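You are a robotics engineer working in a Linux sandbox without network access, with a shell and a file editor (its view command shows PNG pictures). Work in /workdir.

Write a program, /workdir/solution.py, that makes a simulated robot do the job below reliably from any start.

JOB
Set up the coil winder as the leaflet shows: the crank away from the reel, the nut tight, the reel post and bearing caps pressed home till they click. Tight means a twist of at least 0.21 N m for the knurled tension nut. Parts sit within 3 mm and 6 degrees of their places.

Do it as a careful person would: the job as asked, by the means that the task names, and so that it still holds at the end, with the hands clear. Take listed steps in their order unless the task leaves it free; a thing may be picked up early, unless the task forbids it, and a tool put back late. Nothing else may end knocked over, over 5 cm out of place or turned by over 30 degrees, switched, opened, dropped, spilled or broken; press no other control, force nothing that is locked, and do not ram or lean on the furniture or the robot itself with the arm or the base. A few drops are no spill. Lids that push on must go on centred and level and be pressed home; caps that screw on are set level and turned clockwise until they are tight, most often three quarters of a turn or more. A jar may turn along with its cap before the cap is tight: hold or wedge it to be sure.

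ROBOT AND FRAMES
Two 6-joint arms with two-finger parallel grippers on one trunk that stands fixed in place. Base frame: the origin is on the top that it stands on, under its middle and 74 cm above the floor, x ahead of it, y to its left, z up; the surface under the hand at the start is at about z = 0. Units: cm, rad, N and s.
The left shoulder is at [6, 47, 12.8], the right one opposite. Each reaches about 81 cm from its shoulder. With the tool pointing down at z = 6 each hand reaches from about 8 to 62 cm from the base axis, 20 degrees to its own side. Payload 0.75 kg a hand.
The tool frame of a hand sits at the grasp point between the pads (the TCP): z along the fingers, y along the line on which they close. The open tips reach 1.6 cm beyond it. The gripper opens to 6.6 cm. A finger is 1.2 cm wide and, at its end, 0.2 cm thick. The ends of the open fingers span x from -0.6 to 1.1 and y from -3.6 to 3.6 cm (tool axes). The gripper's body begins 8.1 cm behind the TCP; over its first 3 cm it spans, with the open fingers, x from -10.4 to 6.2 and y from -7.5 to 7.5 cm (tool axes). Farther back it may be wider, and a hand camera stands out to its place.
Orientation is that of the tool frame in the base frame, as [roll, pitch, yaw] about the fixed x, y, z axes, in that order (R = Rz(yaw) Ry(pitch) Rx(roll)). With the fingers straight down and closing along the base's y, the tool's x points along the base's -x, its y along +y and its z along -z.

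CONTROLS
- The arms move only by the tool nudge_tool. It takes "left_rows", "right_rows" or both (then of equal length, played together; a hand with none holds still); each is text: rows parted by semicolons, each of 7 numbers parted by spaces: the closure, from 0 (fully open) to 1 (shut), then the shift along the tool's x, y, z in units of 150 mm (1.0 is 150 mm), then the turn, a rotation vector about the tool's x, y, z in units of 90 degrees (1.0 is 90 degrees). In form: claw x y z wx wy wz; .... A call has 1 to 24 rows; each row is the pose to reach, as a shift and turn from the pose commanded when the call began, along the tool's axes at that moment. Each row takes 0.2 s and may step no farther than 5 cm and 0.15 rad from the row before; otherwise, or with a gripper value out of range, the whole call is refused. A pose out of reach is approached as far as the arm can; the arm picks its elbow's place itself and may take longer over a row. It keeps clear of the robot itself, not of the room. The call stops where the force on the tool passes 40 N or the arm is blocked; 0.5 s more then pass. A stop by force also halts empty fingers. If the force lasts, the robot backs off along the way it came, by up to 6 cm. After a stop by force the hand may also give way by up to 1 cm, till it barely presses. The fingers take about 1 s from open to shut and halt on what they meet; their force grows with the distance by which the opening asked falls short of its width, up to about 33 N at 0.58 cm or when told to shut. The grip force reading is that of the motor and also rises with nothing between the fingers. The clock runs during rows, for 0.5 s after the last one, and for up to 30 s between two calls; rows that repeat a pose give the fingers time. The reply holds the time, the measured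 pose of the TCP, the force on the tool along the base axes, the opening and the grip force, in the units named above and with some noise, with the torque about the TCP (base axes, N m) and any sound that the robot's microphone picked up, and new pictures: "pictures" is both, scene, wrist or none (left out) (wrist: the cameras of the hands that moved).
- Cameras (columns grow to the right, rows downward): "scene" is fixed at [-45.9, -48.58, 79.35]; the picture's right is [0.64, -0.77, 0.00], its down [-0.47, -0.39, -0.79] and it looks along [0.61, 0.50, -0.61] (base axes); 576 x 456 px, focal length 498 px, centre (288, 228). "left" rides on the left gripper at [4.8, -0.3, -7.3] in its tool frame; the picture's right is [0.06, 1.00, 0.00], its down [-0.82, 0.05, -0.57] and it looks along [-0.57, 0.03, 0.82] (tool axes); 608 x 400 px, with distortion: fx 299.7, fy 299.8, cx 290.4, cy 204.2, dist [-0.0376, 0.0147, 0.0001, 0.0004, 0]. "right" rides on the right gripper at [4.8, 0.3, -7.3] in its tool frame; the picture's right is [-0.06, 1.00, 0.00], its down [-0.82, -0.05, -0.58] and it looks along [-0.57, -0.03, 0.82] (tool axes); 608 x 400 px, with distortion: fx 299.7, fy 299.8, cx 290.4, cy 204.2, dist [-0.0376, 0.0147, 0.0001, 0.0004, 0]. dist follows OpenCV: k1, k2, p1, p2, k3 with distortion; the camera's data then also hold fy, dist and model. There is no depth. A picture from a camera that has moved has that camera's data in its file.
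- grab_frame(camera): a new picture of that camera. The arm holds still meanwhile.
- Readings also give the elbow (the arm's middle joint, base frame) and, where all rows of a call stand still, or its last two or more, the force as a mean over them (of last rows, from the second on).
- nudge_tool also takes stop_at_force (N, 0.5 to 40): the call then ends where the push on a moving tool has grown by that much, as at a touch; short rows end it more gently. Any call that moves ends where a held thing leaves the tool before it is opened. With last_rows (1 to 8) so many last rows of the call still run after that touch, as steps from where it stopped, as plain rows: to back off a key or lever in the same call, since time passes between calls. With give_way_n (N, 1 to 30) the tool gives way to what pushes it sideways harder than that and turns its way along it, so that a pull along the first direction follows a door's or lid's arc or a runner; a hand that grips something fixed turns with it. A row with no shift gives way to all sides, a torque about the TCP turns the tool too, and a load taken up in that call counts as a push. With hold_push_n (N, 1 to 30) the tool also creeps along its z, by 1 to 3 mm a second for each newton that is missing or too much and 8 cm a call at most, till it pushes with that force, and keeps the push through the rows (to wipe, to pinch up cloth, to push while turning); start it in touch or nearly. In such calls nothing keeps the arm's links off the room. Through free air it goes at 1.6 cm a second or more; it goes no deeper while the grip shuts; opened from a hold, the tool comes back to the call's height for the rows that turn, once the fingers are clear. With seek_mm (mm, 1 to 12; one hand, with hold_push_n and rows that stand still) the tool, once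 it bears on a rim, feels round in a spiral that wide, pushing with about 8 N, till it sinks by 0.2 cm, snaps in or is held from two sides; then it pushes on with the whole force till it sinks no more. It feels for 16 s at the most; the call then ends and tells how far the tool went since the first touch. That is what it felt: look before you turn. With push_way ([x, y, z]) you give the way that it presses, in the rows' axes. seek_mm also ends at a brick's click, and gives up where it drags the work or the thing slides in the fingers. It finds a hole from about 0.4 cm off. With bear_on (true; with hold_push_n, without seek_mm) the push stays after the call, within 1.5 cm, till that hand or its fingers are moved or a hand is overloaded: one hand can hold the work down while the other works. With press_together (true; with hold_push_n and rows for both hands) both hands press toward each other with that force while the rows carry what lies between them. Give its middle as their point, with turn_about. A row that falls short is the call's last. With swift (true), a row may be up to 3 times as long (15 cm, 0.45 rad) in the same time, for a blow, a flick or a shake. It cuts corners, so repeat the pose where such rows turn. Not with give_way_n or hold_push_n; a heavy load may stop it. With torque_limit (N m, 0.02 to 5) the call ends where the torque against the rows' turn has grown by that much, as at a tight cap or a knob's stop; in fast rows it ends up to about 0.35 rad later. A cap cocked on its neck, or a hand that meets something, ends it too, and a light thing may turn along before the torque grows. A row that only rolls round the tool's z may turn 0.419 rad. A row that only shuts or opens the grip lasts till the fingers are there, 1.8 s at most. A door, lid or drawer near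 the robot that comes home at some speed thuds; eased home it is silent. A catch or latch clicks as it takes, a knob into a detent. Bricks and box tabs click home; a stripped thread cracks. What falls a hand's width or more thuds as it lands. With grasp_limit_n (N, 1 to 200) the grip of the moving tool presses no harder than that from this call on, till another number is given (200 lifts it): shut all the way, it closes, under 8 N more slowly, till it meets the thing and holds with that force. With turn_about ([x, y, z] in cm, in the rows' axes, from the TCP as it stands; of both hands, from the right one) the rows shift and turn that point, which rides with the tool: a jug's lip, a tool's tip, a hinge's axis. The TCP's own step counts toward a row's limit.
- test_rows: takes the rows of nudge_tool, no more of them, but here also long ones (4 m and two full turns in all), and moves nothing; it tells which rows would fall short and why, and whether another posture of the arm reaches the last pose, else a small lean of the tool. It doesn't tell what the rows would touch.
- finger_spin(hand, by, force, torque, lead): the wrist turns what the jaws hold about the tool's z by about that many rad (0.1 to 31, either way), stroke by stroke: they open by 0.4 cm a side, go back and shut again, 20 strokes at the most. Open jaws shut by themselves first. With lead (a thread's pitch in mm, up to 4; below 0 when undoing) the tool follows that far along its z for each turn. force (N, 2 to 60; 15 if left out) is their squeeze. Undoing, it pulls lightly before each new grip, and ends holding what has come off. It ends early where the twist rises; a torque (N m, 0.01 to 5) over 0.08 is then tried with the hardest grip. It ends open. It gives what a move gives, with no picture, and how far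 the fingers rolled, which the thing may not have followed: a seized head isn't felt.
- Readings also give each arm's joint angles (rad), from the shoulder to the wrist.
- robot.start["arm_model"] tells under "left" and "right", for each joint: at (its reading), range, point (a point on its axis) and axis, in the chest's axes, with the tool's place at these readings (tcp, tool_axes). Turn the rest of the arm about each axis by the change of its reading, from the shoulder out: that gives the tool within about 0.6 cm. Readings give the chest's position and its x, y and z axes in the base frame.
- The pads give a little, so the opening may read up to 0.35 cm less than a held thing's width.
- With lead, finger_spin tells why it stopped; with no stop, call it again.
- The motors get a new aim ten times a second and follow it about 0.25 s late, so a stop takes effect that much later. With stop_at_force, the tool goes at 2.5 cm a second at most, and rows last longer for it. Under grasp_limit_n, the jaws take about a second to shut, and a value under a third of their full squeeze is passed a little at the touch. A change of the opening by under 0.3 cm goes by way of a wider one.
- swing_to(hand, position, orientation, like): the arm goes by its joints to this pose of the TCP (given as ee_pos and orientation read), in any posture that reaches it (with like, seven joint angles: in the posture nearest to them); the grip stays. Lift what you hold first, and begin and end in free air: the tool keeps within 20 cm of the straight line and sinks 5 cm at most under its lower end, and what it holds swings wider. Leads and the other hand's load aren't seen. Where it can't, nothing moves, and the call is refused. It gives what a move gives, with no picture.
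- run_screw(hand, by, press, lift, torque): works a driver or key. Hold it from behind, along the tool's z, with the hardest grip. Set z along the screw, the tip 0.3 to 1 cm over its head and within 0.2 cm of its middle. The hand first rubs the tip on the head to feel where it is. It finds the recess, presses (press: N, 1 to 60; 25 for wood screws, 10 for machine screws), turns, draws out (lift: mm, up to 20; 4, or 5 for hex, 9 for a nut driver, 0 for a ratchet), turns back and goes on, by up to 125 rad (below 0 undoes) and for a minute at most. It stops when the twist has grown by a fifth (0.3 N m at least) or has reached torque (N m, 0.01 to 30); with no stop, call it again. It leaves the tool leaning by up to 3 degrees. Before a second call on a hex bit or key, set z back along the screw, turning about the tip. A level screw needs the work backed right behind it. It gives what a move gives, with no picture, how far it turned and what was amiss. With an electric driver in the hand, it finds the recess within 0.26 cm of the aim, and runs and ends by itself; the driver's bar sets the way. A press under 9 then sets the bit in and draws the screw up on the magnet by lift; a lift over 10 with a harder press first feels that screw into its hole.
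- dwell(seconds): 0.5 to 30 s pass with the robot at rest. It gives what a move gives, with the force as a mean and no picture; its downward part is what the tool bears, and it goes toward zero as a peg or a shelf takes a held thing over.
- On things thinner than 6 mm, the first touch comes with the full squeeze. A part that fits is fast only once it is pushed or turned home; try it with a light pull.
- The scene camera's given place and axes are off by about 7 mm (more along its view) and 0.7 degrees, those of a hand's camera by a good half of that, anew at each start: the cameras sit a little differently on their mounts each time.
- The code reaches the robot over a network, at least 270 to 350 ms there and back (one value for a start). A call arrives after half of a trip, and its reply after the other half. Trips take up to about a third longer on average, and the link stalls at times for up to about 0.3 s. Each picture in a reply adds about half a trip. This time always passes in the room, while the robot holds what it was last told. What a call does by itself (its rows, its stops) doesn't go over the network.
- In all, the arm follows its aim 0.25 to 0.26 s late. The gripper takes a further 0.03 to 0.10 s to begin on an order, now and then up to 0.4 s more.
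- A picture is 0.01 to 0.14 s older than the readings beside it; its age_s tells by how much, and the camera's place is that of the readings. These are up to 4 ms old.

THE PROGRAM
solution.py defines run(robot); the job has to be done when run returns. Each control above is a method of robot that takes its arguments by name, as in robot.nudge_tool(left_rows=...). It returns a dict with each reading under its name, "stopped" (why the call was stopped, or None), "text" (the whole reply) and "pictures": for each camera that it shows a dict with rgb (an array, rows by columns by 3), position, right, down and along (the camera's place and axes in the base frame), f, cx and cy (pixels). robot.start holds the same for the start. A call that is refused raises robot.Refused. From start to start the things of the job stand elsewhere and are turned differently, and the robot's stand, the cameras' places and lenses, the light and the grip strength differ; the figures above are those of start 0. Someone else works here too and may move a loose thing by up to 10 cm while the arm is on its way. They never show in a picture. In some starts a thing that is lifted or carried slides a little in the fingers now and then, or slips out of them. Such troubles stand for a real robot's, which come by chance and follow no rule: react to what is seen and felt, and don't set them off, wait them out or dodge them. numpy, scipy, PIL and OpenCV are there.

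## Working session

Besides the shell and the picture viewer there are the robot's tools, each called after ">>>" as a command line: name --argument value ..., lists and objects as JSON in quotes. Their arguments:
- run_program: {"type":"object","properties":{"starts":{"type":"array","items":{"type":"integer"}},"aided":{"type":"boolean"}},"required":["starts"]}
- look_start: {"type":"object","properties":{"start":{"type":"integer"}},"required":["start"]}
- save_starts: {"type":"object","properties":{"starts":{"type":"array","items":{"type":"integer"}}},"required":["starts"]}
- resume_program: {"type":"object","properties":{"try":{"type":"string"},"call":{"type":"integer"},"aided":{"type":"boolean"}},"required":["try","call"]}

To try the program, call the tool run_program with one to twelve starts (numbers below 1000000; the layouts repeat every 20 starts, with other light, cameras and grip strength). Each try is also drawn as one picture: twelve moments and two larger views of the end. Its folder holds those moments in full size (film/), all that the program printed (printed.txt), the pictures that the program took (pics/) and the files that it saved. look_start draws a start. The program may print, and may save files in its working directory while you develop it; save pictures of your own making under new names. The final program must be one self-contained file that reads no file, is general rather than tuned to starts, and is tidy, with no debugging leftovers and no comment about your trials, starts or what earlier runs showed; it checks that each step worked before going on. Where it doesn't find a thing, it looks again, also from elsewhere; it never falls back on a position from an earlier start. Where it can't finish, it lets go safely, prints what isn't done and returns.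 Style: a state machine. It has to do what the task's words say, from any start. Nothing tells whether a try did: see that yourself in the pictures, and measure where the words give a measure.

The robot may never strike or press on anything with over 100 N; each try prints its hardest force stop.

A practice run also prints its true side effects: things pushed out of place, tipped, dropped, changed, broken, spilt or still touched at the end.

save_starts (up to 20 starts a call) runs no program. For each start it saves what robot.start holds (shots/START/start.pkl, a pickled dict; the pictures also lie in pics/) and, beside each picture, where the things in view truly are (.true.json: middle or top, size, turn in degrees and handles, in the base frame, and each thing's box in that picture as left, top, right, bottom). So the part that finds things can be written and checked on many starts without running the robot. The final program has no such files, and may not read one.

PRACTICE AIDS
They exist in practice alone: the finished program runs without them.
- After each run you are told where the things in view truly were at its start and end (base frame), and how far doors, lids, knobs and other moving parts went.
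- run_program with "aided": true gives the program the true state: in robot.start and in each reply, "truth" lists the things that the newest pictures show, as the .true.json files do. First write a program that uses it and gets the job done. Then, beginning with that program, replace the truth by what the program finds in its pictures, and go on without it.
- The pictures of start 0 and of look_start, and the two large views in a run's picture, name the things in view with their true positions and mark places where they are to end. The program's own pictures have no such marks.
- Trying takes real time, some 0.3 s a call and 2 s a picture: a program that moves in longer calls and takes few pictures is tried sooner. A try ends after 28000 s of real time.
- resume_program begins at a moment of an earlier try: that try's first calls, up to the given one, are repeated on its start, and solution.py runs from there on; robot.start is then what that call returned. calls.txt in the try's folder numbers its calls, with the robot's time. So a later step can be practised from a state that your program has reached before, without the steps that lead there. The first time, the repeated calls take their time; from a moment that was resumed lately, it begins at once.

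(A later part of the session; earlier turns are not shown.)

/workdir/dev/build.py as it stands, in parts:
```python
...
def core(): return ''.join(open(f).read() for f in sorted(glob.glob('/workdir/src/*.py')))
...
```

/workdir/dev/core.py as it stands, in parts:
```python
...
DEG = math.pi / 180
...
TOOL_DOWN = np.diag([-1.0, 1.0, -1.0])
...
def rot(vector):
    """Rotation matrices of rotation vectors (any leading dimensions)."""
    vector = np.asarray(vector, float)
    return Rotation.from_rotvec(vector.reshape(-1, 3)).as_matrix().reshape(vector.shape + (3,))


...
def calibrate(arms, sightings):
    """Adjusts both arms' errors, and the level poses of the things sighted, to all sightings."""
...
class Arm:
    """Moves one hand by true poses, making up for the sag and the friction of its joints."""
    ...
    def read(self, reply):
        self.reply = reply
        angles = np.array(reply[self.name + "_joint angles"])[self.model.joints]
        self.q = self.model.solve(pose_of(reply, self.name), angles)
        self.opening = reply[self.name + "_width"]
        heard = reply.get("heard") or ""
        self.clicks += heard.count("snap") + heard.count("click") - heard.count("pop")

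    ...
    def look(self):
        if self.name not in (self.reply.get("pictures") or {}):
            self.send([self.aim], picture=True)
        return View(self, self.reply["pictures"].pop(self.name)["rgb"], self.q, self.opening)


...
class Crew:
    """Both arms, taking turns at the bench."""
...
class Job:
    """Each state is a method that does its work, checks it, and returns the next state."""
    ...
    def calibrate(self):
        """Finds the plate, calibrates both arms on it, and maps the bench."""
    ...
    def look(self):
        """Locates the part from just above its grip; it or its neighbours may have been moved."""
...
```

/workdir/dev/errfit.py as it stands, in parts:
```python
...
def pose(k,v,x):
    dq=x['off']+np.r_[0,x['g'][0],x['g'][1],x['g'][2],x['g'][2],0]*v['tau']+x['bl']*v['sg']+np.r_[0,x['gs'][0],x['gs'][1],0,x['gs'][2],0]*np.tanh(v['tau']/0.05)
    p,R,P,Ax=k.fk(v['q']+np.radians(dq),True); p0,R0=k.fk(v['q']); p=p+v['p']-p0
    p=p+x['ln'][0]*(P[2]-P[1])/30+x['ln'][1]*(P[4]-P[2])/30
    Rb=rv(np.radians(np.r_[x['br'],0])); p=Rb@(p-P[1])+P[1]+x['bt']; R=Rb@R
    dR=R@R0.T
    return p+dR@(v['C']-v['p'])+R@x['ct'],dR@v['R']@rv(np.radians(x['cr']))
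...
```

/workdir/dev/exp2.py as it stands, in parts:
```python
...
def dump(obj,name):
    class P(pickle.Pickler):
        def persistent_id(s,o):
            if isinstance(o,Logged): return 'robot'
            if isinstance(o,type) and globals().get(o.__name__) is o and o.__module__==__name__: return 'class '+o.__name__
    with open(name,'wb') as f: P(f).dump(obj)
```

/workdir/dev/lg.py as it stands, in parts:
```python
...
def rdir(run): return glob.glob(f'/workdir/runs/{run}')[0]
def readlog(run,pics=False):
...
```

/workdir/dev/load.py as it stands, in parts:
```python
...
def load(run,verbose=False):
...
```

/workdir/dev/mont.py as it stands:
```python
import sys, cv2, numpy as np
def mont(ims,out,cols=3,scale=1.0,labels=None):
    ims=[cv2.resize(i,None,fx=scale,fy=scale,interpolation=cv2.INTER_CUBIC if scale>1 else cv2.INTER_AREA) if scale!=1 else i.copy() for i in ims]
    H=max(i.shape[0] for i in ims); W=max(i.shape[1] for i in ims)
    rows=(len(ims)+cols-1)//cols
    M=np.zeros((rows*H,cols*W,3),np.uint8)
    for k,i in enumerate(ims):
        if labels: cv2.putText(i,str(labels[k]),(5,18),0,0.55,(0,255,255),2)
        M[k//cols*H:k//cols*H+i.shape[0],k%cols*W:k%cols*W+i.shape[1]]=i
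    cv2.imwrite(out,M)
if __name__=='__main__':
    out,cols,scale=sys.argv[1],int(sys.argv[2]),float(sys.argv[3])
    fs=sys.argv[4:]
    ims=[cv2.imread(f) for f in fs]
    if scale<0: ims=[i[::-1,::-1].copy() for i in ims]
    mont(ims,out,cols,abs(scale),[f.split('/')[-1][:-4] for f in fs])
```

>>> run_program --starts '[44,46,48,49,51,52,54,55,56,58,42,53]' --aided true

```text
start 44: the program ran to its end; ended at 117 s after 43 calls; force stops 0; side effects: none; picture: runs/021_start44/film.png
truly, at the start (base frame, cm): winder upright middle [26.7, 14.1, 3.9], turned -97.0 degrees; winder upright middle [10.1, 14.0, 3.9], turned -35.0 degrees; crank mandrel middle [33.1, -29.1, 3.0], turned -90.0 degrees; cork brake disc middle [18.9, 23.4, 0.4], turned 158.0 degrees; copper wire reel middle [7.8, 33.4, 2.0], turned -98.0 degrees; blue collar middle [7.7, 21.1, 0.6], turned -33.0 degrees; guide pin middle [17.1, 17.1, 2.3], turned -168.0 degrees; guide roller middle [12.5, -20.5, 1.0], turned -141.0 degrees; guide pin middle [16.5, 5.0, 2.3], turned 163.0 degrees; guide roller middle [36.2, -49.7, 1.0], turned -140.0 degrees; bearing cap middle [26.2, -22.3, 0.9], turned -36.0 degrees; bearing cap middle [39.5, 3.1, 0.9], turned -140.0 degrees; reel post middle [41.6, 38.4, 4.7], turned -22.0 degrees; knurled tension nut middle [17.7, 30.3, 0.7], turned 167.0 degrees; adjustable spanner middle [54.5, -44.0, 0.8], turned -98.0 degrees; copper elbow middle [52.5, -60.0, 1.3], turned -50.0 degrees
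truly, at the end (base frame, cm): winder upright middle [26.7, 14.1, 3.9], turned -97.0 degrees; winder upright middle [10.1, 14.0, 3.9], turned -35.0 degrees; crank mandrel middle [33.1, -29.1, 3.0], turned -90.0 degrees; cork brake disc middle [18.9, 23.4, 0.4], turned 158.0 degrees; copper wire reel middle [7.8, 33.4, 2.0], turned -98.0 degrees; blue collar middle [7.7, 21.1, 0.6], turned -33.0 degrees; guide pin middle [17.1, 17.1, 2.3], turned -168.0 degrees; guide roller middle [12.5, -20.5, 1.0], turned -141.0 degrees; guide pin middle [16.5, 5.0, 2.3], turned 163.0 degrees; guide roller middle [36.2, -49.7, 1.0], turned -140.0 degrees; bearing cap middle [26.2, -22.3, 0.9], turned -36.0 degrees; bearing cap middle [39.5, 3.1, 0.9], turned -140.0 degrees; reel post middle [41.6, 38.4, 4.7], turned -22.0 degrees; knurled tension nut middle [17.7, 30.3, 0.7], turned 167.0 degrees; leaflet middle [56.5, -4.5, 13.3], turned -85.0 degrees; adjustable spanner middle [54.5, -44.0, 0.8], turned -98.0 degrees

start 46: the program ran to its end; ended at 117 s after 43 calls; force stops 0; side effects: none; picture: runs/021_start46/film.png
truly, at the start (base frame, cm): winder upright middle [10.9, 14.0, 3.9], turned 102.0 degrees; winder upright middle [34.8, 35.3, 3.9], turned -143.0 degrees; crank mandrel middle [33.1, -29.1, 3.0], turned -90.0 degrees; cork brake disc middle [26.0, 45.0, 0.4], turned -179.0 degrees; copper wire reel middle [22.3, 25.8, 2.0], turned -82.0 degrees; blue collar middle [39.8, 42.1, 0.6], turned -117.0 degrees; guide pin middle [27.7, 37.3, 2.3], turned -106.0 degrees; guide roller middle [24.9, -24.4, 1.0], turned 90.0 degrees; guide pin middle [36.4, -17.6, 2.3], turned 137.0 degrees; guide roller middle [7.9, -5.0, 1.0],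 turned -130.0 degrees; bearing cap middle [24.4, -29.2, 0.9], turned -109.0 degrees; bearing cap middle [38.4, -11.0, 0.9], turned 147.0 degrees; reel post middle [22.3, 15.3, 4.7], turned -106.0 degrees; knurled tension nut middle [5.0, 22.3, 0.7], turned -138.0 degrees; adjustable spanner middle [54.5, -44.0, 0.8], turned -98.0 degrees; g clamp middle [52.5, 40.0, 1.3], turned 82.0 degrees
truly, at the end (base frame, cm): winder upright middle [10.9, 14.0, 3.9], turned 102.0 degrees; winder upright middle [34.8, 35.3, 3.9], turned -143.0 degrees; crank mandrel middle [33.1, -29.1, 3.0], turned -90.0 degrees; cork brake disc middle [26.0, 45.0, 0.4], turned -179.0 degrees; copper wire reel middle [22.3, 25.8, 2.0], turned -82.0 degrees; blue collar middle [39.8, 42.1, 0.6], turned -117.0 degrees; guide pin middle [27.7, 37.3, 2.3], turned -106.0 degrees; guide roller middle [24.9, -24.4, 1.0], turned 90.0 degrees; guide pin middle [36.4, -17.6, 2.3], turned 137.0 degrees; guide roller middle [7.9, -5.0, 1.0], turned -130.0 degrees; bearing cap middle [24.4, -29.2, 0.9], turned -109.0 degrees; bearing cap middle [38.4, -11.0, 0.9], turned 147.0 degrees; reel post middle [22.3, 15.3, 4.7], turned -106.0 degrees; knurled tension nut middle [5.0, 22.3, 0.7], turned -138.0 degrees; leaflet middle [55.8, -4.2, 13.3], turned -96.0 degrees; adjustable spanner middle [54.5, -44.0, 0.8], turned -98.0 degrees

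start 48: the program ran to its end; ended at 118 s after 43 calls; force stops 0; side effects: none; picture: runs/021_start48/film.png
truly, at the start (base frame, cm): winder upright middle [22.5, 25.4, 3.9], turned 41.0 degrees; winder upright middle [47.6, 23.2, 3.9], turned -90.0 degrees; crank mandrel middle [33.1, -29.1, 3.0], turned -90.0 degrees; cork brake disc middle [41.7, 27.7, 0.4], turned 179.0 degrees; copper wire reel middle [6.8, 18.6, 2.0], turned 171.0 degrees; blue collar middle [17.7, 35.8, 0.6], turned -166.0 degrees; guide pin middle [14.7, 29.8, 2.3], turned -57.0 degrees; guide roller middle [8.6, -7.6, 1.0], turned 46.0 degrees; guide pin middle [14.5, 14.7, 2.3], turned -168.0 degrees; guide roller middle [34.3, -47.3, 1.0], turned -43.0 degrees; bearing cap middle [38.3, -7.4, 0.9], turned -146.0 degrees; bearing cap middle [46.2, -30.0, 0.9], turned 118.0 degrees; reel post middle [36.7, 36.0, 4.7], turned -145.0 degrees; knurled tension nut middle [23.7, 34.6, 0.7], turned 99.0 degrees; leaflet middle [53.4, -2.0, 13.3], turned -90.0 degrees; g clamp middle [52.5, 40.0, 1.3], turned 82.0 degrees
truly, at the end (base frame, cm): winder upright middle [22.5, 25.4, 3.9], turned 41.0 degrees; winder upright middle [47.6, 23.2, 3.9], turned -90.0 degrees; crank mandrel middle [33.1, -29.1, 3.0], turned -90.0 degrees; cork brake disc middle [41.7, 27.7, 0.4], turned 179.0 degrees; copper wire reel middle [6.8, 18.6, 2.0], turned 171.0 degrees; blue collar middle [17.7, 35.8, 0.6], turned -166.0 degrees; guide pin middle [14.7, 29.8, 2.3], turned -57.0 degrees; guide roller middle [8.6, -7.6, 1.0], turned 46.0 degrees; guide pin middle [14.5, 14.7, 2.3], turned -168.0 degrees; guide roller middle [34.3, -47.3, 1.0], turned -43.0 degrees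; bearing cap middle [38.3, -7.4, 0.9], turned -146.0 degrees; bearing cap middle [46.2, -30.0, 0.9], turned 118.0 degrees; reel post middle [36.7, 36.0, 4.7], turned -145.0 degrees; knurled tension nut middle [23.7, 34.6, 0.7], turned 99.0 degrees; leaflet middle [53.4, -2.0, 13.3], turned -90.0 degrees; adjustable spanner middle [54.5, -44.0, 0.8], turned -98.0 degrees

start 49: the program ran to its end; ended at 117 s after 43 calls; force stops 0; side effects: none; picture: runs/021_start49/film.png
truly, at the start (base frame, cm): winder upright middle [30.9, 53.7, 3.9], turned -52.0 degrees; winder upright middle [19.0, 51.7, 3.9], turned -73.0 degrees; crank mandrel middle [33.1, -19.1, 3.0], turned -90.0 degrees; cork brake disc middle [6.5, 12.2, 0.4], turned -8.0 degrees; copper wire reel middle [8.2, 21.1, 2.0], turned -95.0 degrees; blue collar middle [20.2, 40.3, 0.6], turned -119.0 degrees; guide pin middle [38.0, 7.3, 2.3], turned 48.0 degrees; guide roller middle [12.6, -26.1, 1.0], turned 112.0 degrees; guide pin middle [7.8, 36.4, 2.3], turned -43.0 degrees; guide roller middle [26.3, -23.9, 1.0], turned 59.0 degrees; bearing cap middle [13.0, -1.0, 0.9], turned -172.0 degrees; bearing cap middle [42.1, -26.9, 0.9], turned -146.0 degrees; reel post middle [17.8, 31.6, 4.7], turned 44.0 degrees; knurled tension nut middle [40.3, 18.4, 0.7], turned -49.0 degrees; copper elbow middle [52.5, -50.0, 1.3], turned -50.0 degrees; adjustable spanner middle [54.5, -34.0, 0.8], turned -98.0 degrees
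truly, at the end (base frame, cm): winder upright middle [30.9, 53.7, 3.9], turned -52.0 degrees; winder upright middle [19.0, 51.7, 3.9], turned -73.0 degrees; crank mandrel middle [33.1, -19.1, 3.0], turned -90.0 degrees; cork brake disc middle [6.5, 12.2, 0.4], turned -8.0 degrees; copper wire reel middle [8.2, 21.1, 2.0], turned -95.0 degrees; blue collar middle [20.2, 40.3, 0.6], turned -119.0 degrees; guide pin middle [38.0, 7.3, 2.3], turned 48.0 degrees; guide roller middle [12.6, -26.1, 1.0], turned 112.0 degrees; guide pin middle [7.8, 36.4, 2.3], turned -43.0 degrees; guide roller middle [26.3, -23.9, 1.0], turned 59.0 degrees; bearing cap middle [13.0, -1.0, 0.9], turned -172.0 degrees; bearing cap middle [42.1, -26.9, 0.9], turned -146.0 degrees; reel post middle [17.8, 31.6, 4.7], turned 44.0 degrees; knurled tension nut middle [40.3, 18.4, 0.7], turned -49.0 degrees; leaflet middle [55.2, 7.4, 13.3], turned -89.0 degrees; copper elbow middle [52.5, -50.0, 1.3], turned -50.0 degrees

start 51: the program ran to its end; ended at 117 s after 43 calls; force stops 0; side effects: none; picture: runs/021_start51/film.png
truly, at the start (base frame, cm): winder upright middle [41.1, 5.3, 3.9], turned 120.0 degrees; winder upright middle [11.6, -11.2, 3.9], turned 57.0 degrees; crank mandrel middle [33.1, -29.1, 3.0], turned -90.0 degrees; cork brake disc middle [39.6, -1.3, 0.4], turned -68.0 degrees; copper wire reel middle [37.8, 13.4, 2.0], turned 98.0 degrees; blue collar middle [23.0, 39.9, 0.6], turned 107.0 degrees; guide pin middle [30.5, 31.4, 2.3], turned 80.0 degrees; guide roller middle [37.1, -10.5, 1.0], turned -3.0 degrees; guide pin middle [36.1, 46.5, 2.3], turned -39.0 degrees; guide roller middle [38.7, -16.7, 1.0], turned -165.0 degrees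; bearing cap middle [9.6, -30.6, 0.9], turned 0.0 degrees; bearing cap middle [22.8, -48.9, 0.9], turned -71.0 degrees; reel post middle [38.0, 38.0, 4.7], turned 72.0 degrees; knurled tension nut middle [17.0, 27.6, 0.7], turned 150.0 degrees; g clamp middle [52.5, 40.0, 1.3], turned 82.0 degrees; leaflet middle [56.0, -4.2, 13.3], turned -89.0 degrees
truly, at the end (base frame, cm): winder upright middle [41.1, 5.3, 3.9], turned 120.0 degrees; winder upright middle [11.6, -11.2, 3.9], turned 57.0 degrees; crank mandrel middle [33.1, -29.1, 3.0], turned -90.0 degrees; cork brake disc middle [39.6, -1.3, 0.4], turned -68.0 degrees; copper wire reel middle [37.8, 13.4, 2.0], turned 98.0 degrees; blue collar middle [23.0, 39.9, 0.6], turned 107.0 degrees; guide pin middle [30.5, 31.4, 2.3], turned 80.0 degrees; guide roller middle [37.1, -10.5, 1.0], turned -3.0 degrees; guide pin middle [36.1, 46.5, 2.3], turned -39.0 degrees; guide roller middle [38.7, -16.7, 1.0], turned -165.0 degrees; bearing cap middle [22.8, -48.9, 0.9], turned -71.0 degrees; reel post middle [38.0, 38.0, 4.7], turned 72.0 degrees; knurled tension nut middle [17.0, 27.6, 0.7], turned 150.0 degrees; leaflet middle [56.0, -4.2, 13.3], turned -89.0 degrees; adjustable spanner middle [54.5, -44.0, 0.8], turned -98.0 degrees; copper elbow middle [52.5, -60.0, 1.3], turned -50.0 degrees

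start 52: the program ran to its end; ended at 117 s after 43 calls; force stops 0; side effects: none; picture: runs/021_start52/film.png
truly, at the start (base frame, cm): winder upright middle [14.2, 11.8, 3.9], turned 50.0 degrees; winder upright middle [20.6, 42.5, 3.9], turned 178.0 degrees; crank mandrel middle [33.1, -19.1, 3.0], turned -90.0 degrees; cork brake disc middle [39.5, 18.8, 0.4], turned -69.0 degrees; copper wire reel middle [24.7, 28.3, 2.0], turned -162.0 degrees; blue collar middle [23.3, 35.8, 0.6], turned 95.0 degrees; guide pin middle [7.5, 31.1, 2.3], turned -145.0 degrees; guide roller middle [14.1, -3.0, 1.0], turned -134.0 degrees; guide pin middle [7.3, 13.1, 2.3], turned 153.0 degrees; guide roller middle [7.3, -24.5, 1.0], turned 50.0 degrees; bearing cap middle [42.7, -20.1, 0.9], turned -168.0 degrees; bearing cap middle [9.0, -17.4, 0.9], turned -131.0 degrees; reel post middle [41.7, 49.0, 4.7], turned -169.0 degrees; knurled tension nut middle [50.0, 36.1, 0.7], turned 2.0 degrees; copper elbow middle [52.5, -50.0, 1.3], turned -50.0 degrees; adjustable spanner middle [54.5, -34.0, 0.8], turned -98.0 degrees
truly, at the end (base frame, cm): winder upright middle [14.2, 11.8, 3.9], turned 50.0 degrees; winder upright middle [20.6, 42.5, 3.9], turned 178.0 degrees; crank mandrel middle [33.1, -19.1, 3.0], turned -90.0 degrees; cork brake disc middle [39.5, 18.8, 0.4], turned -69.0 degrees; copper wire reel middle [24.7, 28.3, 2.0], turned -162.0 degrees; blue collar middle [23.3, 35.8, 0.6], turned 95.0 degrees; guide pin middle [7.5, 31.1, 2.3], turned -145.0 degrees; guide roller middle [14.1, -3.0, 1.0], turned -134.0 degrees; guide pin middle [7.3, 13.1, 2.3], turned 153.0 degrees; guide roller middle [7.3, -24.5, 1.0], turned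 50.0 degrees; bearing cap middle [42.7, -20.1, 0.9], turned -168.0 degrees; bearing cap middle [9.0, -17.4, 0.9], turned -131.0 degrees; reel post middle [41.7, 49.0, 4.7], turned -169.0 degrees; knurled tension nut middle [50.0, 36.1, 0.7], turned 2.0 degrees; leaflet middle [54.3, 7.8, 13.3], turned -88.0 degrees; copper elbow middle [52.5, -50.0, 1.3], turned -50.0 degrees

start 54: the program ran to its end; ended at 121 s after 43 calls; force stops 0; side effects: none; picture: runs/021_start54/film.png
truly, at the start (base frame, cm): winder upright middle [17.4, 22.2, 3.9], turned -4.0 degrees; winder upright middle [13.3, 14.6, 3.9], turned 11.0 degrees; crank mandrel middle [33.1, -29.1, 3.0], turned -90.0 degrees; cork brake disc middle [42.0, 0.9, 0.4], turned -145.0 degrees; copper wire reel middle [39.1, 38.7, 2.0], turned -105.0 degrees; blue collar middle [17.5, 28.3, 0.6], turned -159.0 degrees; guide pin middle [7.6, 9.3, 2.3], turned 113.0 degrees; guide roller middle [15.0, -35.7, 1.0], turned -162.0 degrees; guide pin middle [10.4, 20.3, 2.3], turned -9.0 degrees; guide roller middle [24.2, -33.6, 1.0], turned 172.0 degrees; bearing cap middle [33.3, -48.4, 0.9], turned -20.0 degrees; bearing cap middle [10.0, -10.4, 0.9], turned -71.0 degrees; reel post middle [23.0, 28.3, 4.7], turned 79.0 degrees; knurled tension nut middle [19.2, 45.5, 0.7], turned 40.0 degrees; leaflet middle [57.1, -4.6, 13.3], turned -90.0 degrees; g clamp middle [52.5, 40.0, 1.3], turned 82.0 degrees
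truly, at the end (base frame, cm): winder upright middle [17.4, 22.2, 3.9], turned -4.0 degrees; winder upright middle [13.3, 14.6, 3.9], turned 11.0 degrees; crank mandrel middle [33.1, -29.1, 3.0], turned -90.0 degrees; cork brake disc middle [42.0, 0.9, 0.4], turned -145.0 degrees; copper wire reel middle [39.1, 38.7, 2.0], turned -105.0 degrees; blue collar middle [17.5, 28.3, 0.6], turned -159.0 degrees; guide pin middle [7.6, 9.3, 2.3], turned 113.0 degrees; guide roller middle [15.0, -35.7, 1.0], turned -162.0 degrees; guide pin middle [10.4, 20.3, 2.3], turned -9.0 degrees; guide roller middle [24.2, -33.6, 1.0], turned 172.0 degrees; bearing cap middle [33.3, -48.4, 0.9], turned -20.0 degrees; reel post middle [23.0, 28.3, 4.7], turned 79.0 degrees; knurled tension nut middle [19.2, 45.5, 0.7], turned 40.0 degrees; leaflet middle [57.1, -4.6, 13.3], turned -90.0 degrees; adjustable spanner middle [54.5, -44.0, 0.8], turned -98.0 degrees; copper elbow middle [52.5, -60.0, 1.3], turned -50.0 degrees

start 55: the program ran to its end; ended at 119 s after 43 calls; force stops 0; side effects: none; picture: runs/021_start55/film.png
truly, at the start (base frame, cm): winder upright middle [11.3, 3.3, 3.9], turned 157.0 degrees; winder upright middle [1.9, 34.1, 3.9], turned -75.0 degrees; crank mandrel middle [33.1, -29.1, 3.0], turned -90.0 degrees; cork brake disc middle [28.7, 35.8, 0.4], turned -83.0 degrees; copper wire reel middle [20.0, 24.2, 2.0], turned -81.0 degrees; blue collar middle [14.9, 9.8, 0.6], turned 88.0 degrees; guide pin middle [37.9, 12.4, 2.3], turned 9.0 degrees; guide roller middle [39.8, -16.1, 1.0], turned 173.0 degrees; guide pin middle [38.0, 36.7, 2.3], turned 68.0 degrees; guide roller middle [22.5, -22.4, 1.0], turned -84.0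 degrees; bearing cap middle [4.8, -22.4, 0.9], turned -133.0 degrees; bearing cap middle [15.4, -3.5, 0.9], turned -132.0 degrees; reel post middle [36.3, -9.9, 4.7], turned -46.0 degrees; leaflet middle [54.7, -0.6, 13.3], turned -88.0 degrees; g clamp middle [52.5, 40.0, 1.3], turned 82.0 degrees; grey felt pack middle [62.0, 27.0, 1.8], turned -93.0 degrees
truly, at the end (base frame, cm): winder upright middle [11.3, 3.3, 3.9], turned 157.0 degrees; winder upright middle [1.9, 34.1, 3.9], turned -75.0 degrees; crank mandrel middle [33.1, -29.1, 3.0], turned -90.0 degrees; cork brake disc middle [28.7, 35.8, 0.4], turned -83.0 degrees; copper wire reel middle [20.0, 24.2, 2.0], turned -81.0 degrees; blue collar middle [14.9, 9.8, 0.6], turned 88.0 degrees; guide pin middle [37.9, 12.4, 2.3], turned 9.0 degrees; guide roller middle [39.8, -16.1, 1.0], turned 173.0 degrees; guide pin middle [38.0, 36.7, 2.3], turned 68.0 degrees; guide roller middle [22.5, -22.4, 1.0], turned -84.0 degrees; bearing cap middle [4.8, -22.4, 0.9], turned -133.0 degrees; bearing cap middle [15.4, -3.5, 0.9], turned -132.0 degrees; reel post middle [36.3, -9.9, 4.7], turned -46.0 degrees; knurled tension nut middle [22.3, 36.5, 0.7], turned 167.0 degrees; leaflet middle [54.7, -0.6, 13.3], turned -88.0 degrees; adjustable spanner middle [54.5, -44.0, 0.8], turned -98.0 degrees

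start 56: the program ran to its end; ended at 117 s after 43 calls; force stops 0; side effects: none; picture: runs/021_start56/film.png
truly, at the start (base frame, cm): winder upright middle [13.3, 19.9, 3.9], turned 60.0 degrees; winder upright middle [42.6, 37.7, 3.9], turned -136.0 degrees; crank mandrel middle [33.1, -29.1, 3.0], turned -90.0 degrees; cork brake disc middle [21.9, 16.9, 0.4], turned 2.0 degrees; copper wire reel middle [17.6, 30.5, 2.0], turned -71.0 degrees; blue collar middle [27.6, 43.4, 0.6], turned -13.0 degrees; guide pin middle [20.4, 47.6, 2.3], turned 96.0 degrees; guide roller middle [21.8, -40.2, 1.0], turned 128.0 degrees; guide pin middle [36.6, -12.3, 2.3], turned -82.0 degrees; guide roller middle [43.8, -36.0, 1.0], turned 23.0 degrees; bearing cap middle [7.2, -26.0, 0.9], turned -35.0 degrees; bearing cap middle [39.3, -6.2, 0.9], turned -81.0 degrees; reel post middle [20.0, 38.2, 4.7], turned -179.0 degrees; knurled tension nut middle [38.5, -0.4, 0.7], turned 8.0 degrees; adjustable spanner middle [54.5, -44.0, 0.8], turned -98.0 degrees; oil can middle [65.5, -52.0, 9.3], turned 70.0 degrees
truly, at the end (base frame, cm): winder upright middle [13.3, 19.9, 3.9], turned 60.0 degrees; winder upright middle [42.6, 37.7, 3.9], turned -136.0 degrees; crank mandrel middle [33.1, -29.1, 3.0], turned -90.0 degrees; cork brake disc middle [21.9, 16.9, 0.4], turned 2.0 degrees; copper wire reel middle [17.6, 30.5, 2.0], turned -71.0 degrees; blue collar middle [27.6, 43.4, 0.6], turned -13.0 degrees; guide pin middle [20.4, 47.6, 2.3], turned 96.0 degrees; guide roller middle [21.8, -40.2, 1.0], turned 128.0 degrees; guide pin middle [36.6, -12.3, 2.3], turned -82.0 degrees; guide roller middle [43.8, -36.0, 1.0], turned 23.0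 degrees; bearing cap middle [7.2, -26.0, 0.9], turned -35.0 degrees; bearing cap middle [39.3, -6.2, 0.9], turned -81.0 degrees; reel post middle [20.0, 38.2, 4.7], turned -179.0 degrees; knurled tension nut middle [38.5, -0.4, 0.7], turned 8.0 degrees; leaflet middle [57.3, -3.1, 13.3], turned -86.0 degrees; adjustable spanner middle [54.5, -44.0, 0.8], turned -98.0 degrees

start 58: the program ran to its end; ended at 120 s after 43 calls; force stops 0; side effects: none; picture: runs/021_start58/film.png
truly, at the start (base frame, cm): winder upright middle [17.4, 16.5, 3.9], turned 126.0 degrees; winder upright middle [13.1, -1.4, 3.9], turned 161.0 degrees; crank mandrel middle [33.1, -29.1, 3.0], turned -90.0 degrees; cork brake disc middle [4.3, 14.6, 0.4], turned -166.0 degrees; copper wire reel middle [38.2, 12.0, 2.0], turned -31.0 degrees; blue collar middle [7.4, 22.9, 0.6], turned -51.0 degrees; guide pin middle [29.2, 35.2, 2.3], turned -71.0 degrees; guide roller middle [26.3, -32.2, 1.0], turned 112.0 degrees; guide pin middle [43.2, 30.3, 2.3], turned -1.0 degrees; guide roller middle [42.4, -45.4, 1.0], turned -78.0 degrees; bearing cap middle [12.7, -10.0, 0.9], turned 13.0 degrees; bearing cap middle [23.8, -44.1, 0.9], turned 158.0 degrees; reel post middle [39.8, 40.3, 4.7], turned 119.0 degrees; knurled tension nut middle [44.0, 23.4, 0.7], turned 88.0 degrees; copper elbow middle [52.5, -60.0, 1.3], turned -50.0 degrees; adjustable spanner middle [54.5, -44.0, 0.8], turned -98.0 degrees
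truly, at the end (base frame, cm): winder upright middle [17.4, 16.5, 3.9], turned 126.0 degrees; winder upright middle [13.1, -1.4, 3.9], turned 161.0 degrees; crank mandrel middle [33.1, -29.1, 3.0], turned -90.0 degrees; cork brake disc middle [4.3, 14.6, 0.4], turned -166.0 degrees; copper wire reel middle [38.2, 12.0, 2.0], turned -31.0 degrees; blue collar middle [7.4, 22.9, 0.6], turned -51.0 degrees; guide pin middle [29.2, 35.2, 2.3], turned -71.0 degrees; guide roller middle [26.3, -32.2, 1.0], turned 112.0 degrees; guide pin middle [43.2, 30.3, 2.3], turned -1.0 degrees; guide roller middle [42.4, -45.4, 1.0], turned -78.0 degrees; bearing cap middle [23.8, -44.1, 0.9], turned 158.0 degrees; reel post middle [39.8, 40.3, 4.7], turned 119.0 degrees; knurled tension nut middle [44.0, 23.4, 0.7], turned 88.0 degrees; leaflet middle [57.6, -3.9, 13.3], turned -84.0 degrees; adjustable spanner middle [54.5, -44.0, 0.8], turned -98.0 degrees; copper elbow middle [52.5, -60.0, 1.3], turned -50.0 degrees

start 42: the program ran to its end; ended at 118 s after 43 calls; force stops 0; side effects: none; picture: runs/021_start42/film.png
truly, at the start (base frame, cm): winder upright middle [43.9, 38.4, 0.8], turned -34.0 degrees; winder upright middle [27.8, 55.7, 3.9], turned 15.0 degrees; crank mandrel middle [33.1, -19.1, 3.0], turned -90.0 degrees; cork brake disc middle [17.8, 24.4, 0.4], turned 106.0 degrees; copper wire reel middle [6.6, 8.5, 2.0], turned -19.0 degrees; blue collar middle [26.8, 46.3, 0.6], turned 107.0 degrees; guide pin middle [12.5, 22.9, 2.3], turned 20.0 degrees; guide roller middle [21.5, -30.2, 1.0], turned -53.0 degrees; guide pin middle [11.5, 34.6, 0.6], turned 11.0 degrees; guide roller middle [11.8, -9.0, 1.0], turned -133.0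 degrees; bearing cap middle [40.4, -28.6, 0.9], turned -32.0 degrees; bearing cap middle [37.2, 6.6, 0.9], turned -79.0 degrees; reel post middle [24.7, 35.8, 4.7], turned 17.0 degrees; knurled tension nut middle [36.1, 23.5, 0.7], turned 27.0 degrees; copper elbow middle [52.5, -50.0, 1.3], turned -50.0 degrees; adjustable spanner middle [54.5, -34.0, 0.8], turned -98.0 degrees
truly, at the end (base frame, cm): winder upright middle [43.9, 38.4, 0.8], turned -34.0 degrees; winder upright middle [27.8, 55.7, 3.9], turned 15.0 degrees; crank mandrel middle [33.1, -19.1, 3.0], turned -90.0 degrees; cork brake disc middle [17.8, 24.4, 0.4], turned 106.0 degrees; copper wire reel middle [6.6, 8.5, 2.0], turned -19.0 degrees; blue collar middle [26.8, 46.3, 0.6], turned 107.0 degrees; guide pin middle [12.5, 22.9, 2.3], turned 20.0 degrees; guide roller middle [21.5, -30.2, 1.0], turned -53.0 degrees; guide pin middle [11.5, 34.6, 0.6], turned 11.0 degrees; guide roller middle [11.8, -9.0, 1.0], turned -133.0 degrees; bearing cap middle [40.4, -28.6, 0.9], turned -32.0 degrees; bearing cap middle [37.2, 6.6, 0.9], turned -79.0 degrees; reel post middle [24.7, 35.8, 4.7], turned 17.0 degrees; knurled tension nut middle [36.1, 23.5, 0.7], turned 27.0 degrees; leaflet middle [57.4, 7.9, 13.3], turned -106.0 degrees; copper elbow middle [52.5, -50.0, 1.3], turned -50.0 degrees

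start 53: the program ran to its end; ended at 118 s after 43 calls; force stops 0; side effects: none; picture: runs/021_start53/film.png
truly, at the start (base frame, cm): winder upright middle [40.4, 8.7, 3.9], turned -96.0 degrees; winder upright middle [40.9, 14.7, 2.0], turned 10.0 degrees; crank mandrel middle [33.1, -24.1, 3.0], turned -90.0 degrees; cork brake disc middle [17.6, 30.1, 0.4], turned 74.0 degrees; copper wire reel middle [23.8, 39.7, 2.0], turned 102.0 degrees; blue collar middle [40.3, 44.6, 0.6], turned 86.0 degrees; guide pin middle [43.6, 30.3, 0.6], turned -86.0 degrees; guide roller middle [34.5, -38.8, 1.0], turned 165.0 degrees; guide pin middle [22.1, 18.6, 2.3], turned 50.0 degrees; guide roller middle [15.6, -12.9, 1.0], turned 158.0 degrees; bearing cap middle [21.9, -17.9, 0.9], turned 84.0 degrees; bearing cap middle [16.3, -28.8, 0.9], turned 158.0 degrees; reel post middle [16.3, 21.7, 4.7], turned 4.0 degrees; knurled tension nut middle [30.3, 49.0, 0.7], turned -92.0 degrees; leaflet middle [56.0, 2.9, 13.3], turned -90.0 degrees; g clamp middle [52.5, 45.0, 1.3], turned 82.0 degrees
truly, at the end (base frame, cm): winder upright middle [40.4, 8.7, 3.9], turned -96.0 degrees; winder upright middle [40.9, 14.7, 2.0], turned 10.0 degrees; crank mandrel middle [33.1, -24.1, 3.0], turned -90.0 degrees; cork brake disc middle [17.6, 30.1, 0.4], turned 74.0 degrees; copper wire reel middle [23.8, 39.7, 2.0], turned 102.0 degrees; blue collar middle [40.3, 44.6, 0.6], turned 86.0 degrees; guide pin middle [43.6, 30.3, 0.6], turned -86.0 degrees; guide roller middle [34.5, -38.8, 1.0], turned 165.0 degrees; guide pin middle [22.1, 18.6, 2.3], turned 50.0 degrees; guide roller middle [15.6, -12.9, 1.0], turned 158.0 degrees; bearing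 cap middle [21.9, -17.9, 0.9], turned 84.0 degrees; bearing cap middle [16.3, -28.8, 0.9], turned 158.0 degrees; reel post middle [16.3, 21.7, 4.7], turned 4.0 degrees; knurled tension nut middle [30.3, 49.0, 0.7], turned -92.0 degrees; leaflet middle [56.0, 2.9, 13.3], turned -90.0 degrees; adjustable spanner middle [54.5, -39.0, 0.8], turned -98.0 degrees
```

```bash
cd /workdir && cat > dev/replay.py <<'E'
from lg import *
class Fake:
    Refused=RuntimeError
    def __init__(s,run):
        d=rdir(run); s.L=readlog(run)[:44]; s.i=0
        F={h:sorted(glob.glob(f'{d}/pics/*_{h}.png'),key=lambda s:int(os.path.basename(s).split('_')[0])) for h in('left','right','scene')}
        for n,k,r in s.L:
            for h,p in r['pictures'].items(): p['rgb']=cv2.imread(F[h].pop(0))[...,::-1]
        s.start=s.L[0][2]; s.T=list({(t['name'],*t['centre']):t for l in s.L for t in l[2].get('truth',[])}.values())
    def nudge_tool(s,**k): s.i+=1; return s.L[s.i][2]
    swing_to=nudge_tool
SETS=[f'019_start{s}' for s in(0,1,2,3,5,7,10,13,17,19)]+[f'021_start{s}' for s in(44,46,48,49,51,52,54,55,56,58,42,53)]
NUM=[int(r.split('start')[1]) for r in SETS]
def ds(n): return pickle.load(open(f'/tmp/ds{n}.pkl','rb'))
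if __name__=='__main__':
  for run in SETS[int(sys.argv[1])::2]:
    r=Fake(run); V=[]; look=Arm.look
    def lk(a): V.append(look(a)); return V[-1]
    Arm.look=lk; Crew.look_for_parts=lambda *a:None; core.Clutter=lambda *a:None; core.route=lambda b,a,q,*k:q
    def send(a,aims,picture=False,**o):
        while True:
            a.read(a.robot.nudge_tool())
            if a.reply['pictures']: break
    Arm.send=send
    j=Job(r); j.calibrate(); Arm.look=look
    for a in j.arms: a.robot=None; a.reply=None
    pickle.dump(dict(crew=j.crew,V=V,T=r.T),open(f"/tmp/ds{run.split('start')[1]}.pkl",'wb')); print(run,len(V),j.bench.pose.p,flush=True)
E
(./py dev/replay.py 0 & ./py dev/replay.py 1; wait); cat dev/tfind.py; python3 dev/mont.py v/m.jpg 3 1 $(ls runs/021_start49/pics/*_left.png | sed -n '2,3p;11,13p') runs/021_start49/pics/000_scene.png
```

```text
from load import *
for s in [int(a) for a in sys.argv[1:]]:
    d=ds(s); b=Bench(list(d.arms.values())); b.pose=d.plate.pose; t0=time.time(); find_parts(b,d.W,BENCH_AREA,[(MANDREL,b.pose@IN_CRADLE)]); o=''
    pickle.dump([(p.likeness,p.kind.name,p.pose) for p in b.parts],open(f'/tmp/A{s}.pkl','wb'))
    for p in sorted(b.parts,key=lambda p:KINDS.index(p.kind)):
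        t=min(d.T,key=lambda t:norm(p.middle-t['centre'])); e=norm(p.middle-t['centre']); ok=t['name']==p.kind.name and e<2 and (p.kind is MANDREL or abs(p.pose.tilt/DEG-t['tilt'])<5)
        o+=f" {p.kind.name[-4:]} {p.likeness:.2f}"+('' if ok else f" WRONG[{t['name'][-6:]} {e:.1f} t{p.pose.tilt/DEG:.0f}]")
    print(s,round(time.time()-t0),o,[k.name for k in b.missing()])Traceback (most recent call last):
  File "/workdir/dev/replay.py", line 25, in <module>
    j=Job(r); j.calibrate(); Arm.look=look
              ~~~~~~~~~~~^^
  File "/workdir/dev/core.py", line 1574, in calibrate
    views = self.crew.plate_views(arm, plate.p)
  File "/workdir/dev/core.py", line 1453, in plate_views
    views.append(self.view_from(arm, pose, opening=FULL_OPENING))
                 ~~~~~~~~~~~~~~^^^^^^^^^^^^^^^^^^^^^^^^^^^^^^^^^
  File "/workdir/dev/core.py", line 1430, in view_from
    self.travel(arm, arm.joints_for(pose), rest=2, picture=True, **options)
    ~~~~~~~~~~~^^^^^^^^^^^^^^^^^^^^^^^^^^^^^^^^^^^^^^^^^^^^^^^^^^^^^^^^^^^^
  File "/workdir/dev/core.py", line 1421, in travel
    arm.follow(route(self.bench, arm, q, spheres, skip), **options)
    ~~~~~~~~~~^^^^^^^^^^^^^^^^^^^^^^^^^^^^^^^^^^^^^^^^^^^^^^^^^^^^^
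  File "/workdir/dev/core.py", line 811, in follow
    self.send([aims[k] for k in range(len(path))] + [aims[-1]] * rest, **options)
    ~~~~~~~~~^^^^^^^^^^^^^^^^^^^^^^^^^^^^^^^^^^^^^^^^^^^^^^^^^^^^^^^^^^^^^^^^^^^^
  File "/workdir/dev/replay.py", line 22, in send
    a.read(a.robot.nudge_tool())
           ~~~~~~~~~~~~~~~~~~^^
  File "/workdir/dev/replay.py", line 10, in nudge_tool
    def nudge_tool(s,**k): s.i+=1; return s.L[s.i][2]
                                          ~~~^^^^^
IndexError: list index out of range
Traceback (most recent call last):
  File "/workdir/dev/replay.py", line 25, in <module>
    j=Job(r); j.calibrate(); Arm.look=look
              ~~~~~~~~~~~^^
  File "/workdir/dev/core.py", line 1574, in calibrate
    views = self.crew.plate_views(arm, plate.p)
  File "/workdir/dev/core.py", line 1453, in plate_views
    views.append(self.view_from(arm, pose, opening=FULL_OPENING))
                 ~~~~~~~~~~~~~~^^^^^^^^^^^^^^^^^^^^^^^^^^^^^^^^^
  File "/workdir/dev/core.py", line 1430, in view_from
    self.travel(arm, arm.joints_for(pose), rest=2, picture=True, **options)
    ~~~~~~~~~~~^^^^^^^^^^^^^^^^^^^^^^^^^^^^^^^^^^^^^^^^^^^^^^^^^^^^^^^^^^^^
  File "/workdir/dev/core.py", line 1421, in travel
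    arm.follow(route(self.bench, arm, q, spheres, skip), **options)
    ~~~~~~~~~~^^^^^^^^^^^^^^^^^^^^^^^^^^^^^^^^^^^^^^^^^^^^^^^^^^^^^
  File "/workdir/dev/core.py", line 811, in follow
    self.send([aims[k] for k in range(len(path))] + [aims[-1]] * rest, **options)
    ~~~~~~~~~^^^^^^^^^^^^^^^^^^^^^^^^^^^^^^^^^^^^^^^^^^^^^^^^^^^^^^^^^^^^^^^^^^^^
  File "/workdir/dev/replay.py", line 22, in send
    a.read(a.robot.nudge_tool())
           ~~~~~~~~~~~~~~~~~~^^
  File "/workdir/dev/replay.py", line 10, in nudge_tool
    def nudge_tool(s,**k): s.i+=1; return s.L[s.i][2]
                                          ~~~^^^^^
IndexError: list index out of range
```

View /workdir/v/m.jpg

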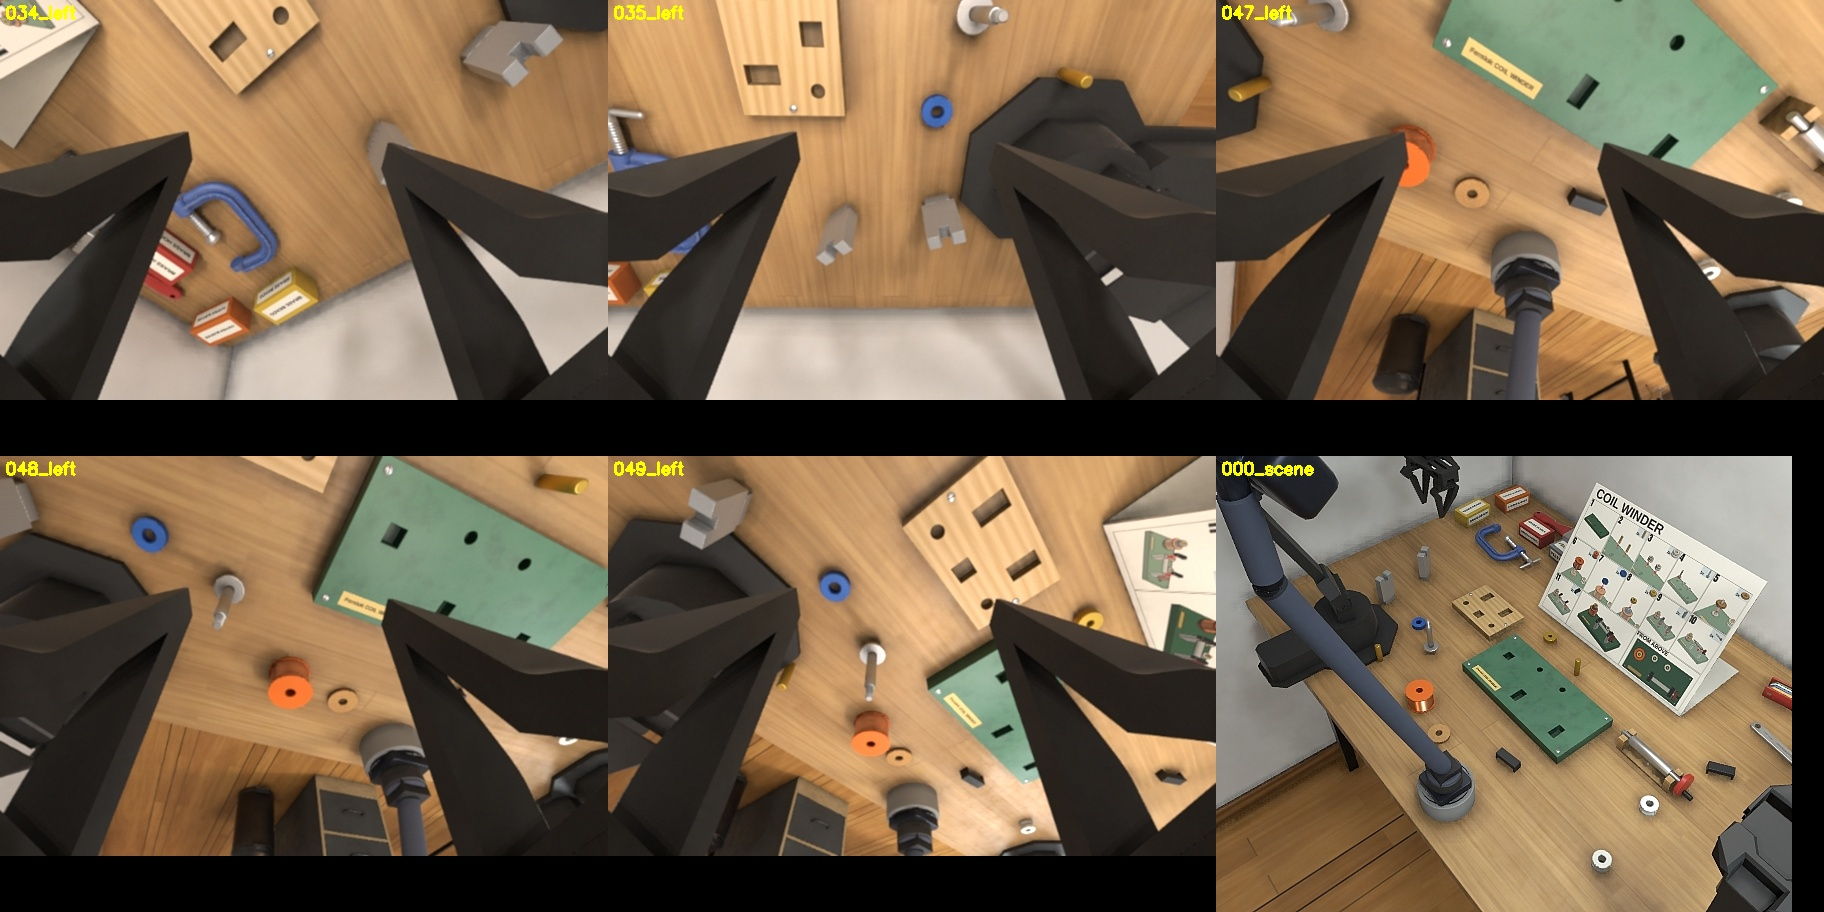

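```bash
cd /workdir && cat > /tmp/c.py <<'E'
import numpy as np
np.set_printoptions(precision=2,suppress=True,linewidth=200)
D=np.load('/tmp/sweep.npy')
from lg import *
R=rot(D[:,3:4]*Z)@rot(D[:,4:5]*Y)@TOOL_DOWN; out=-R[:,0,2]
for z in (2,3,5,7):
    k=(D[:,2]==z)&(out>0.25); E=np.c_[out[k],D[k,3],D[k,1]*np.where(D[k,0],1,-1)/DEG,D[k,5],D[k,6]]
    print(z,' | '.join(f"{a:.2f} y{b:.1f} az{c:.0f} o{d:.1f} r{e:.1f}" for a,b,c,d,e in E[np.argsort(-E[:,0])][:22]))
E
./py /tmp/c.py; sed -n 1,45p runs/021_start49/calls.txt | tr '\n' ';' | cut -c1-600; ls runs/021_start49/pics/*.png | xargs -n1 basename | tr '\n' ' '
```

```text
2 0.56 y-0.3 az16 o0.6 r13.0 | 0.55 y-0.3 az-17 o0.6 r12.0 | 0.53 y-0.4 az-20 o0.6 r12.5 | 0.53 y-2.7 az-73 o0.0 r12.4 | 0.52 y0.4 az-72 o0.0 r12.8 | 0.51 y-0.5 az-50 o0.0 r13.8 | 0.50 y-2.6 az-20 o0.0 r13.7 | 0.49 y0.5 az7 o0.0 r13.4 | 0.47 y0.6 az-38 o0.0 r14.1 | 0.46 y-0.6 az-88 o0.0 r13.1 | 0.45 y-2.5 az0 o0.0 r14.2 | 0.42 y2.4 az10 o0.6 r14.7 | 0.41 y-0.8 az-63 o0.6 r13.6 | 0.40 y2.3 az8 o0.6 r15.1 | 0.40 y-2.3 az22 o0.0 r14.5 | 0.39 y2.3 az-71 o0.0 r14.5 | 0.36 y0.9 az-43 o0.6 r15.0 | 0.35 y-2.2 az15 o0.6 r14.6 | 0.34 y0.1 az-20 o0.0 r12.3 | 0.34 y0.1 az-80 o0.0 r12.1 | 0.32 y-0.3 az-15 o0.0 r13.0 | 0.32 y-0.3 az-38 o0.6 r13.3
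3 0.57 y0.1 az2 o0.6 r12.2 | 0.57 y-0.1 az-59 o0.0 r12.7 | 0.57 y0.2 az-46 o0.0 r12.1 | 0.56 y-0.2 az-80 o0.6 r12.7 | 0.52 y0.4 az-53 o0.0 r14.0 | 0.50 y-2.6 az-74 o0.0 r13.1 | 0.49 y-0.5 az-15 o0.6 r13.4 | 0.47 y0.6 az9 o0.6 r14.6 | 0.45 y2.5 az-68 o0.6 r13.5 | 0.45 y0.7 az-12 o0.0 r13.8 | 0.44 y0.7 az0 o0.0 r14.5 | 0.43 y-2.4 az-15 o0.0 r13.9 | 0.43 y0.7 az-65 o0.0 r13.6 | 0.38 y0.8 az10 o0.6 r15.3 | 0.35 y-0.9 az-80 o0.6 r14.9 | 0.34 y0.1 az-1 o0.0 r12.3 | 0.34 y-0.2 az1 o0.6 r13.0 | 0.33 y-2.2 az-65 o0.0 r14.4 | 0.32 y-2.8 az-19 o0.6 r13.6 | 0.32 y-0.4 az-32 o0.6 r13.6 | 0.32 y0.4 az-81 o0.6 r13.4 | 0.31 y0.4 az-15 o0.0 r13.6
5 0.57 y0.1 az-61 o0.6 r12.3 | 0.56 y-0.2 az-84 o0.6 r12.5 | 0.56 y0.2 az-69 o0.0 r13.5 | 0.56 y-0.2 az-73 o0.0 r13.1 | 0.55 y0.3 az12 o0.6 r12.9 | 0.55 y0.3 az-66 o0.0 r12.7 | 0.50 y0.5 az-33 o0.0 r14.6 | 0.50 y-0.5 az-81 o0.0 r13.5 | 0.49 y-2.6 az-15 o0.0 r14.3 | 0.46 y2.5 az26 o0.6 r14.5 | 0.46 y0.7 az29 o0.0 r15.1 | 0.45 y2.5 az-54 o0.6 r13.9 | 0.44 y0.7 az7 o0.0 r14.1 | 0.40 y0.8 az-53 o0.0 r14.7 | 0.40 y-2.4 az-41 o0.0 r15.0 | 0.40 y2.3 az-46 o0.0 r15.2 | 0.39 y0.8 az-64 o0.6 r15.0 | 0.39 y-0.8 az18 o0.6 r15.5 | 0.38 y-2.3 az-1 o0.6 r14.9 | 0.36 y2.3 az-87 o0.0 r15.0 | 0.34 y0.1 az-86 o0.0 r12.1 | 0.34 y0.1 az-3 o0.0 r13.0
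7 0.57 y0.2 az20 o0.6 r12.8 | 0.56 y-0.2 az-87 o0.0 r13.4 | 0.56 y-0.2 az-35 o0.0 r13.6 | 0.56 y-0.2 az-27 o0.0 r13.8 | 0.55 y0.3 az-50 o0.6 r13.0 | 0.54 y0.4 az-73 o0.0 r13.4 | 0.53 y2.7 az11 o0.0 r14.0 | 0.51 y-2.7 az21 o0.0 r14.3 | 0.48 y-2.6 az4 o0.6 r13.8 | 0.47 y-0.6 az12 o0.6 r15.0 | 0.47 y-2.5 az20 o0.0 r14.0 | 0.47 y-0.6 az29 o0.6 r15.1 | 0.45 y0.7 az7 o0.6 r14.1 | 0.44 y0.7 az-91 o0.6 r14.1 | 0.44 y-2.4 az-9 o0.0 r14.5 | 0.39 y2.3 az19 o0.0 r15.3 | 0.35 y0.9 az-40 o0.6 r15.5 | 0.34 y0.0 az-69 o0.6 r12.1 | 0.34 y-0.1 az-53 o0.0 r12.5 | 0.34 y-0.1 az7 o0.0 r13.1 | 0.34 y-0.1 az-28 o0.6 r12.6 | 0.34 y-0.2 az0 o0.6 r13.2
1 1.4 s swing_to;2 2.5 s swing_to;3 5.2 s nudge_tool;4 7.8 s nudge_tool;5 10.4 s nudge_tool;6 13.0 s nudge_tool;7 15.2 s nudge_tool;8 17.8 s nudge_tool;9 20.4 s nudge_tool;10 23.0 s nudge_tool;11 25.4 s nudge_tool;12 27.8 s nudge_tool;13 30.1 s nudge_tool;14 32.5 s nudge_tool;15 37.7 s nudge_tool;16 40.7 s nudge_tool;17 44.0 s nudge_tool;18 46.8 s nudge_tool;19 49.1 s nudge_tool;20 52.1 s nudge_tool;21 55.5 s nudge_tool;22 58.6 s nudge_tool;23 63.3 s nudge_tool;24 66.0 s nudge_tool;25 68.6 s nudge_tool;26 71.1 s nudge_tool;27 73.8 s nudge_tool;28 76.0 s nudge_tool;29 78.6 s nudge_tool;30 81.2 
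000_left.png 000_right.png 000_scene.png 003_right.png 005_right.png 006_right.png 008_right.png 009_right.png 010_right.png 012_right.png 013_right.png 015_right.png 016_right.png 017_right.png 019_right.png 020_right.png 022_right.png 023_right.png 025_right.png 026_right.png 028_right.png 029_right.png 031_right.png 034_left.png 035_left.png 037_left.png 038_left.png 040_left.png 041_left.png 042_left.png 044_left.png 045_left.png 047_left.png 048_left.png 049_left.png 051_left.png 052_left.png 054_left.png 055_left.png 057_left.png 058_left.png 059_left.png 061_left.png 
```

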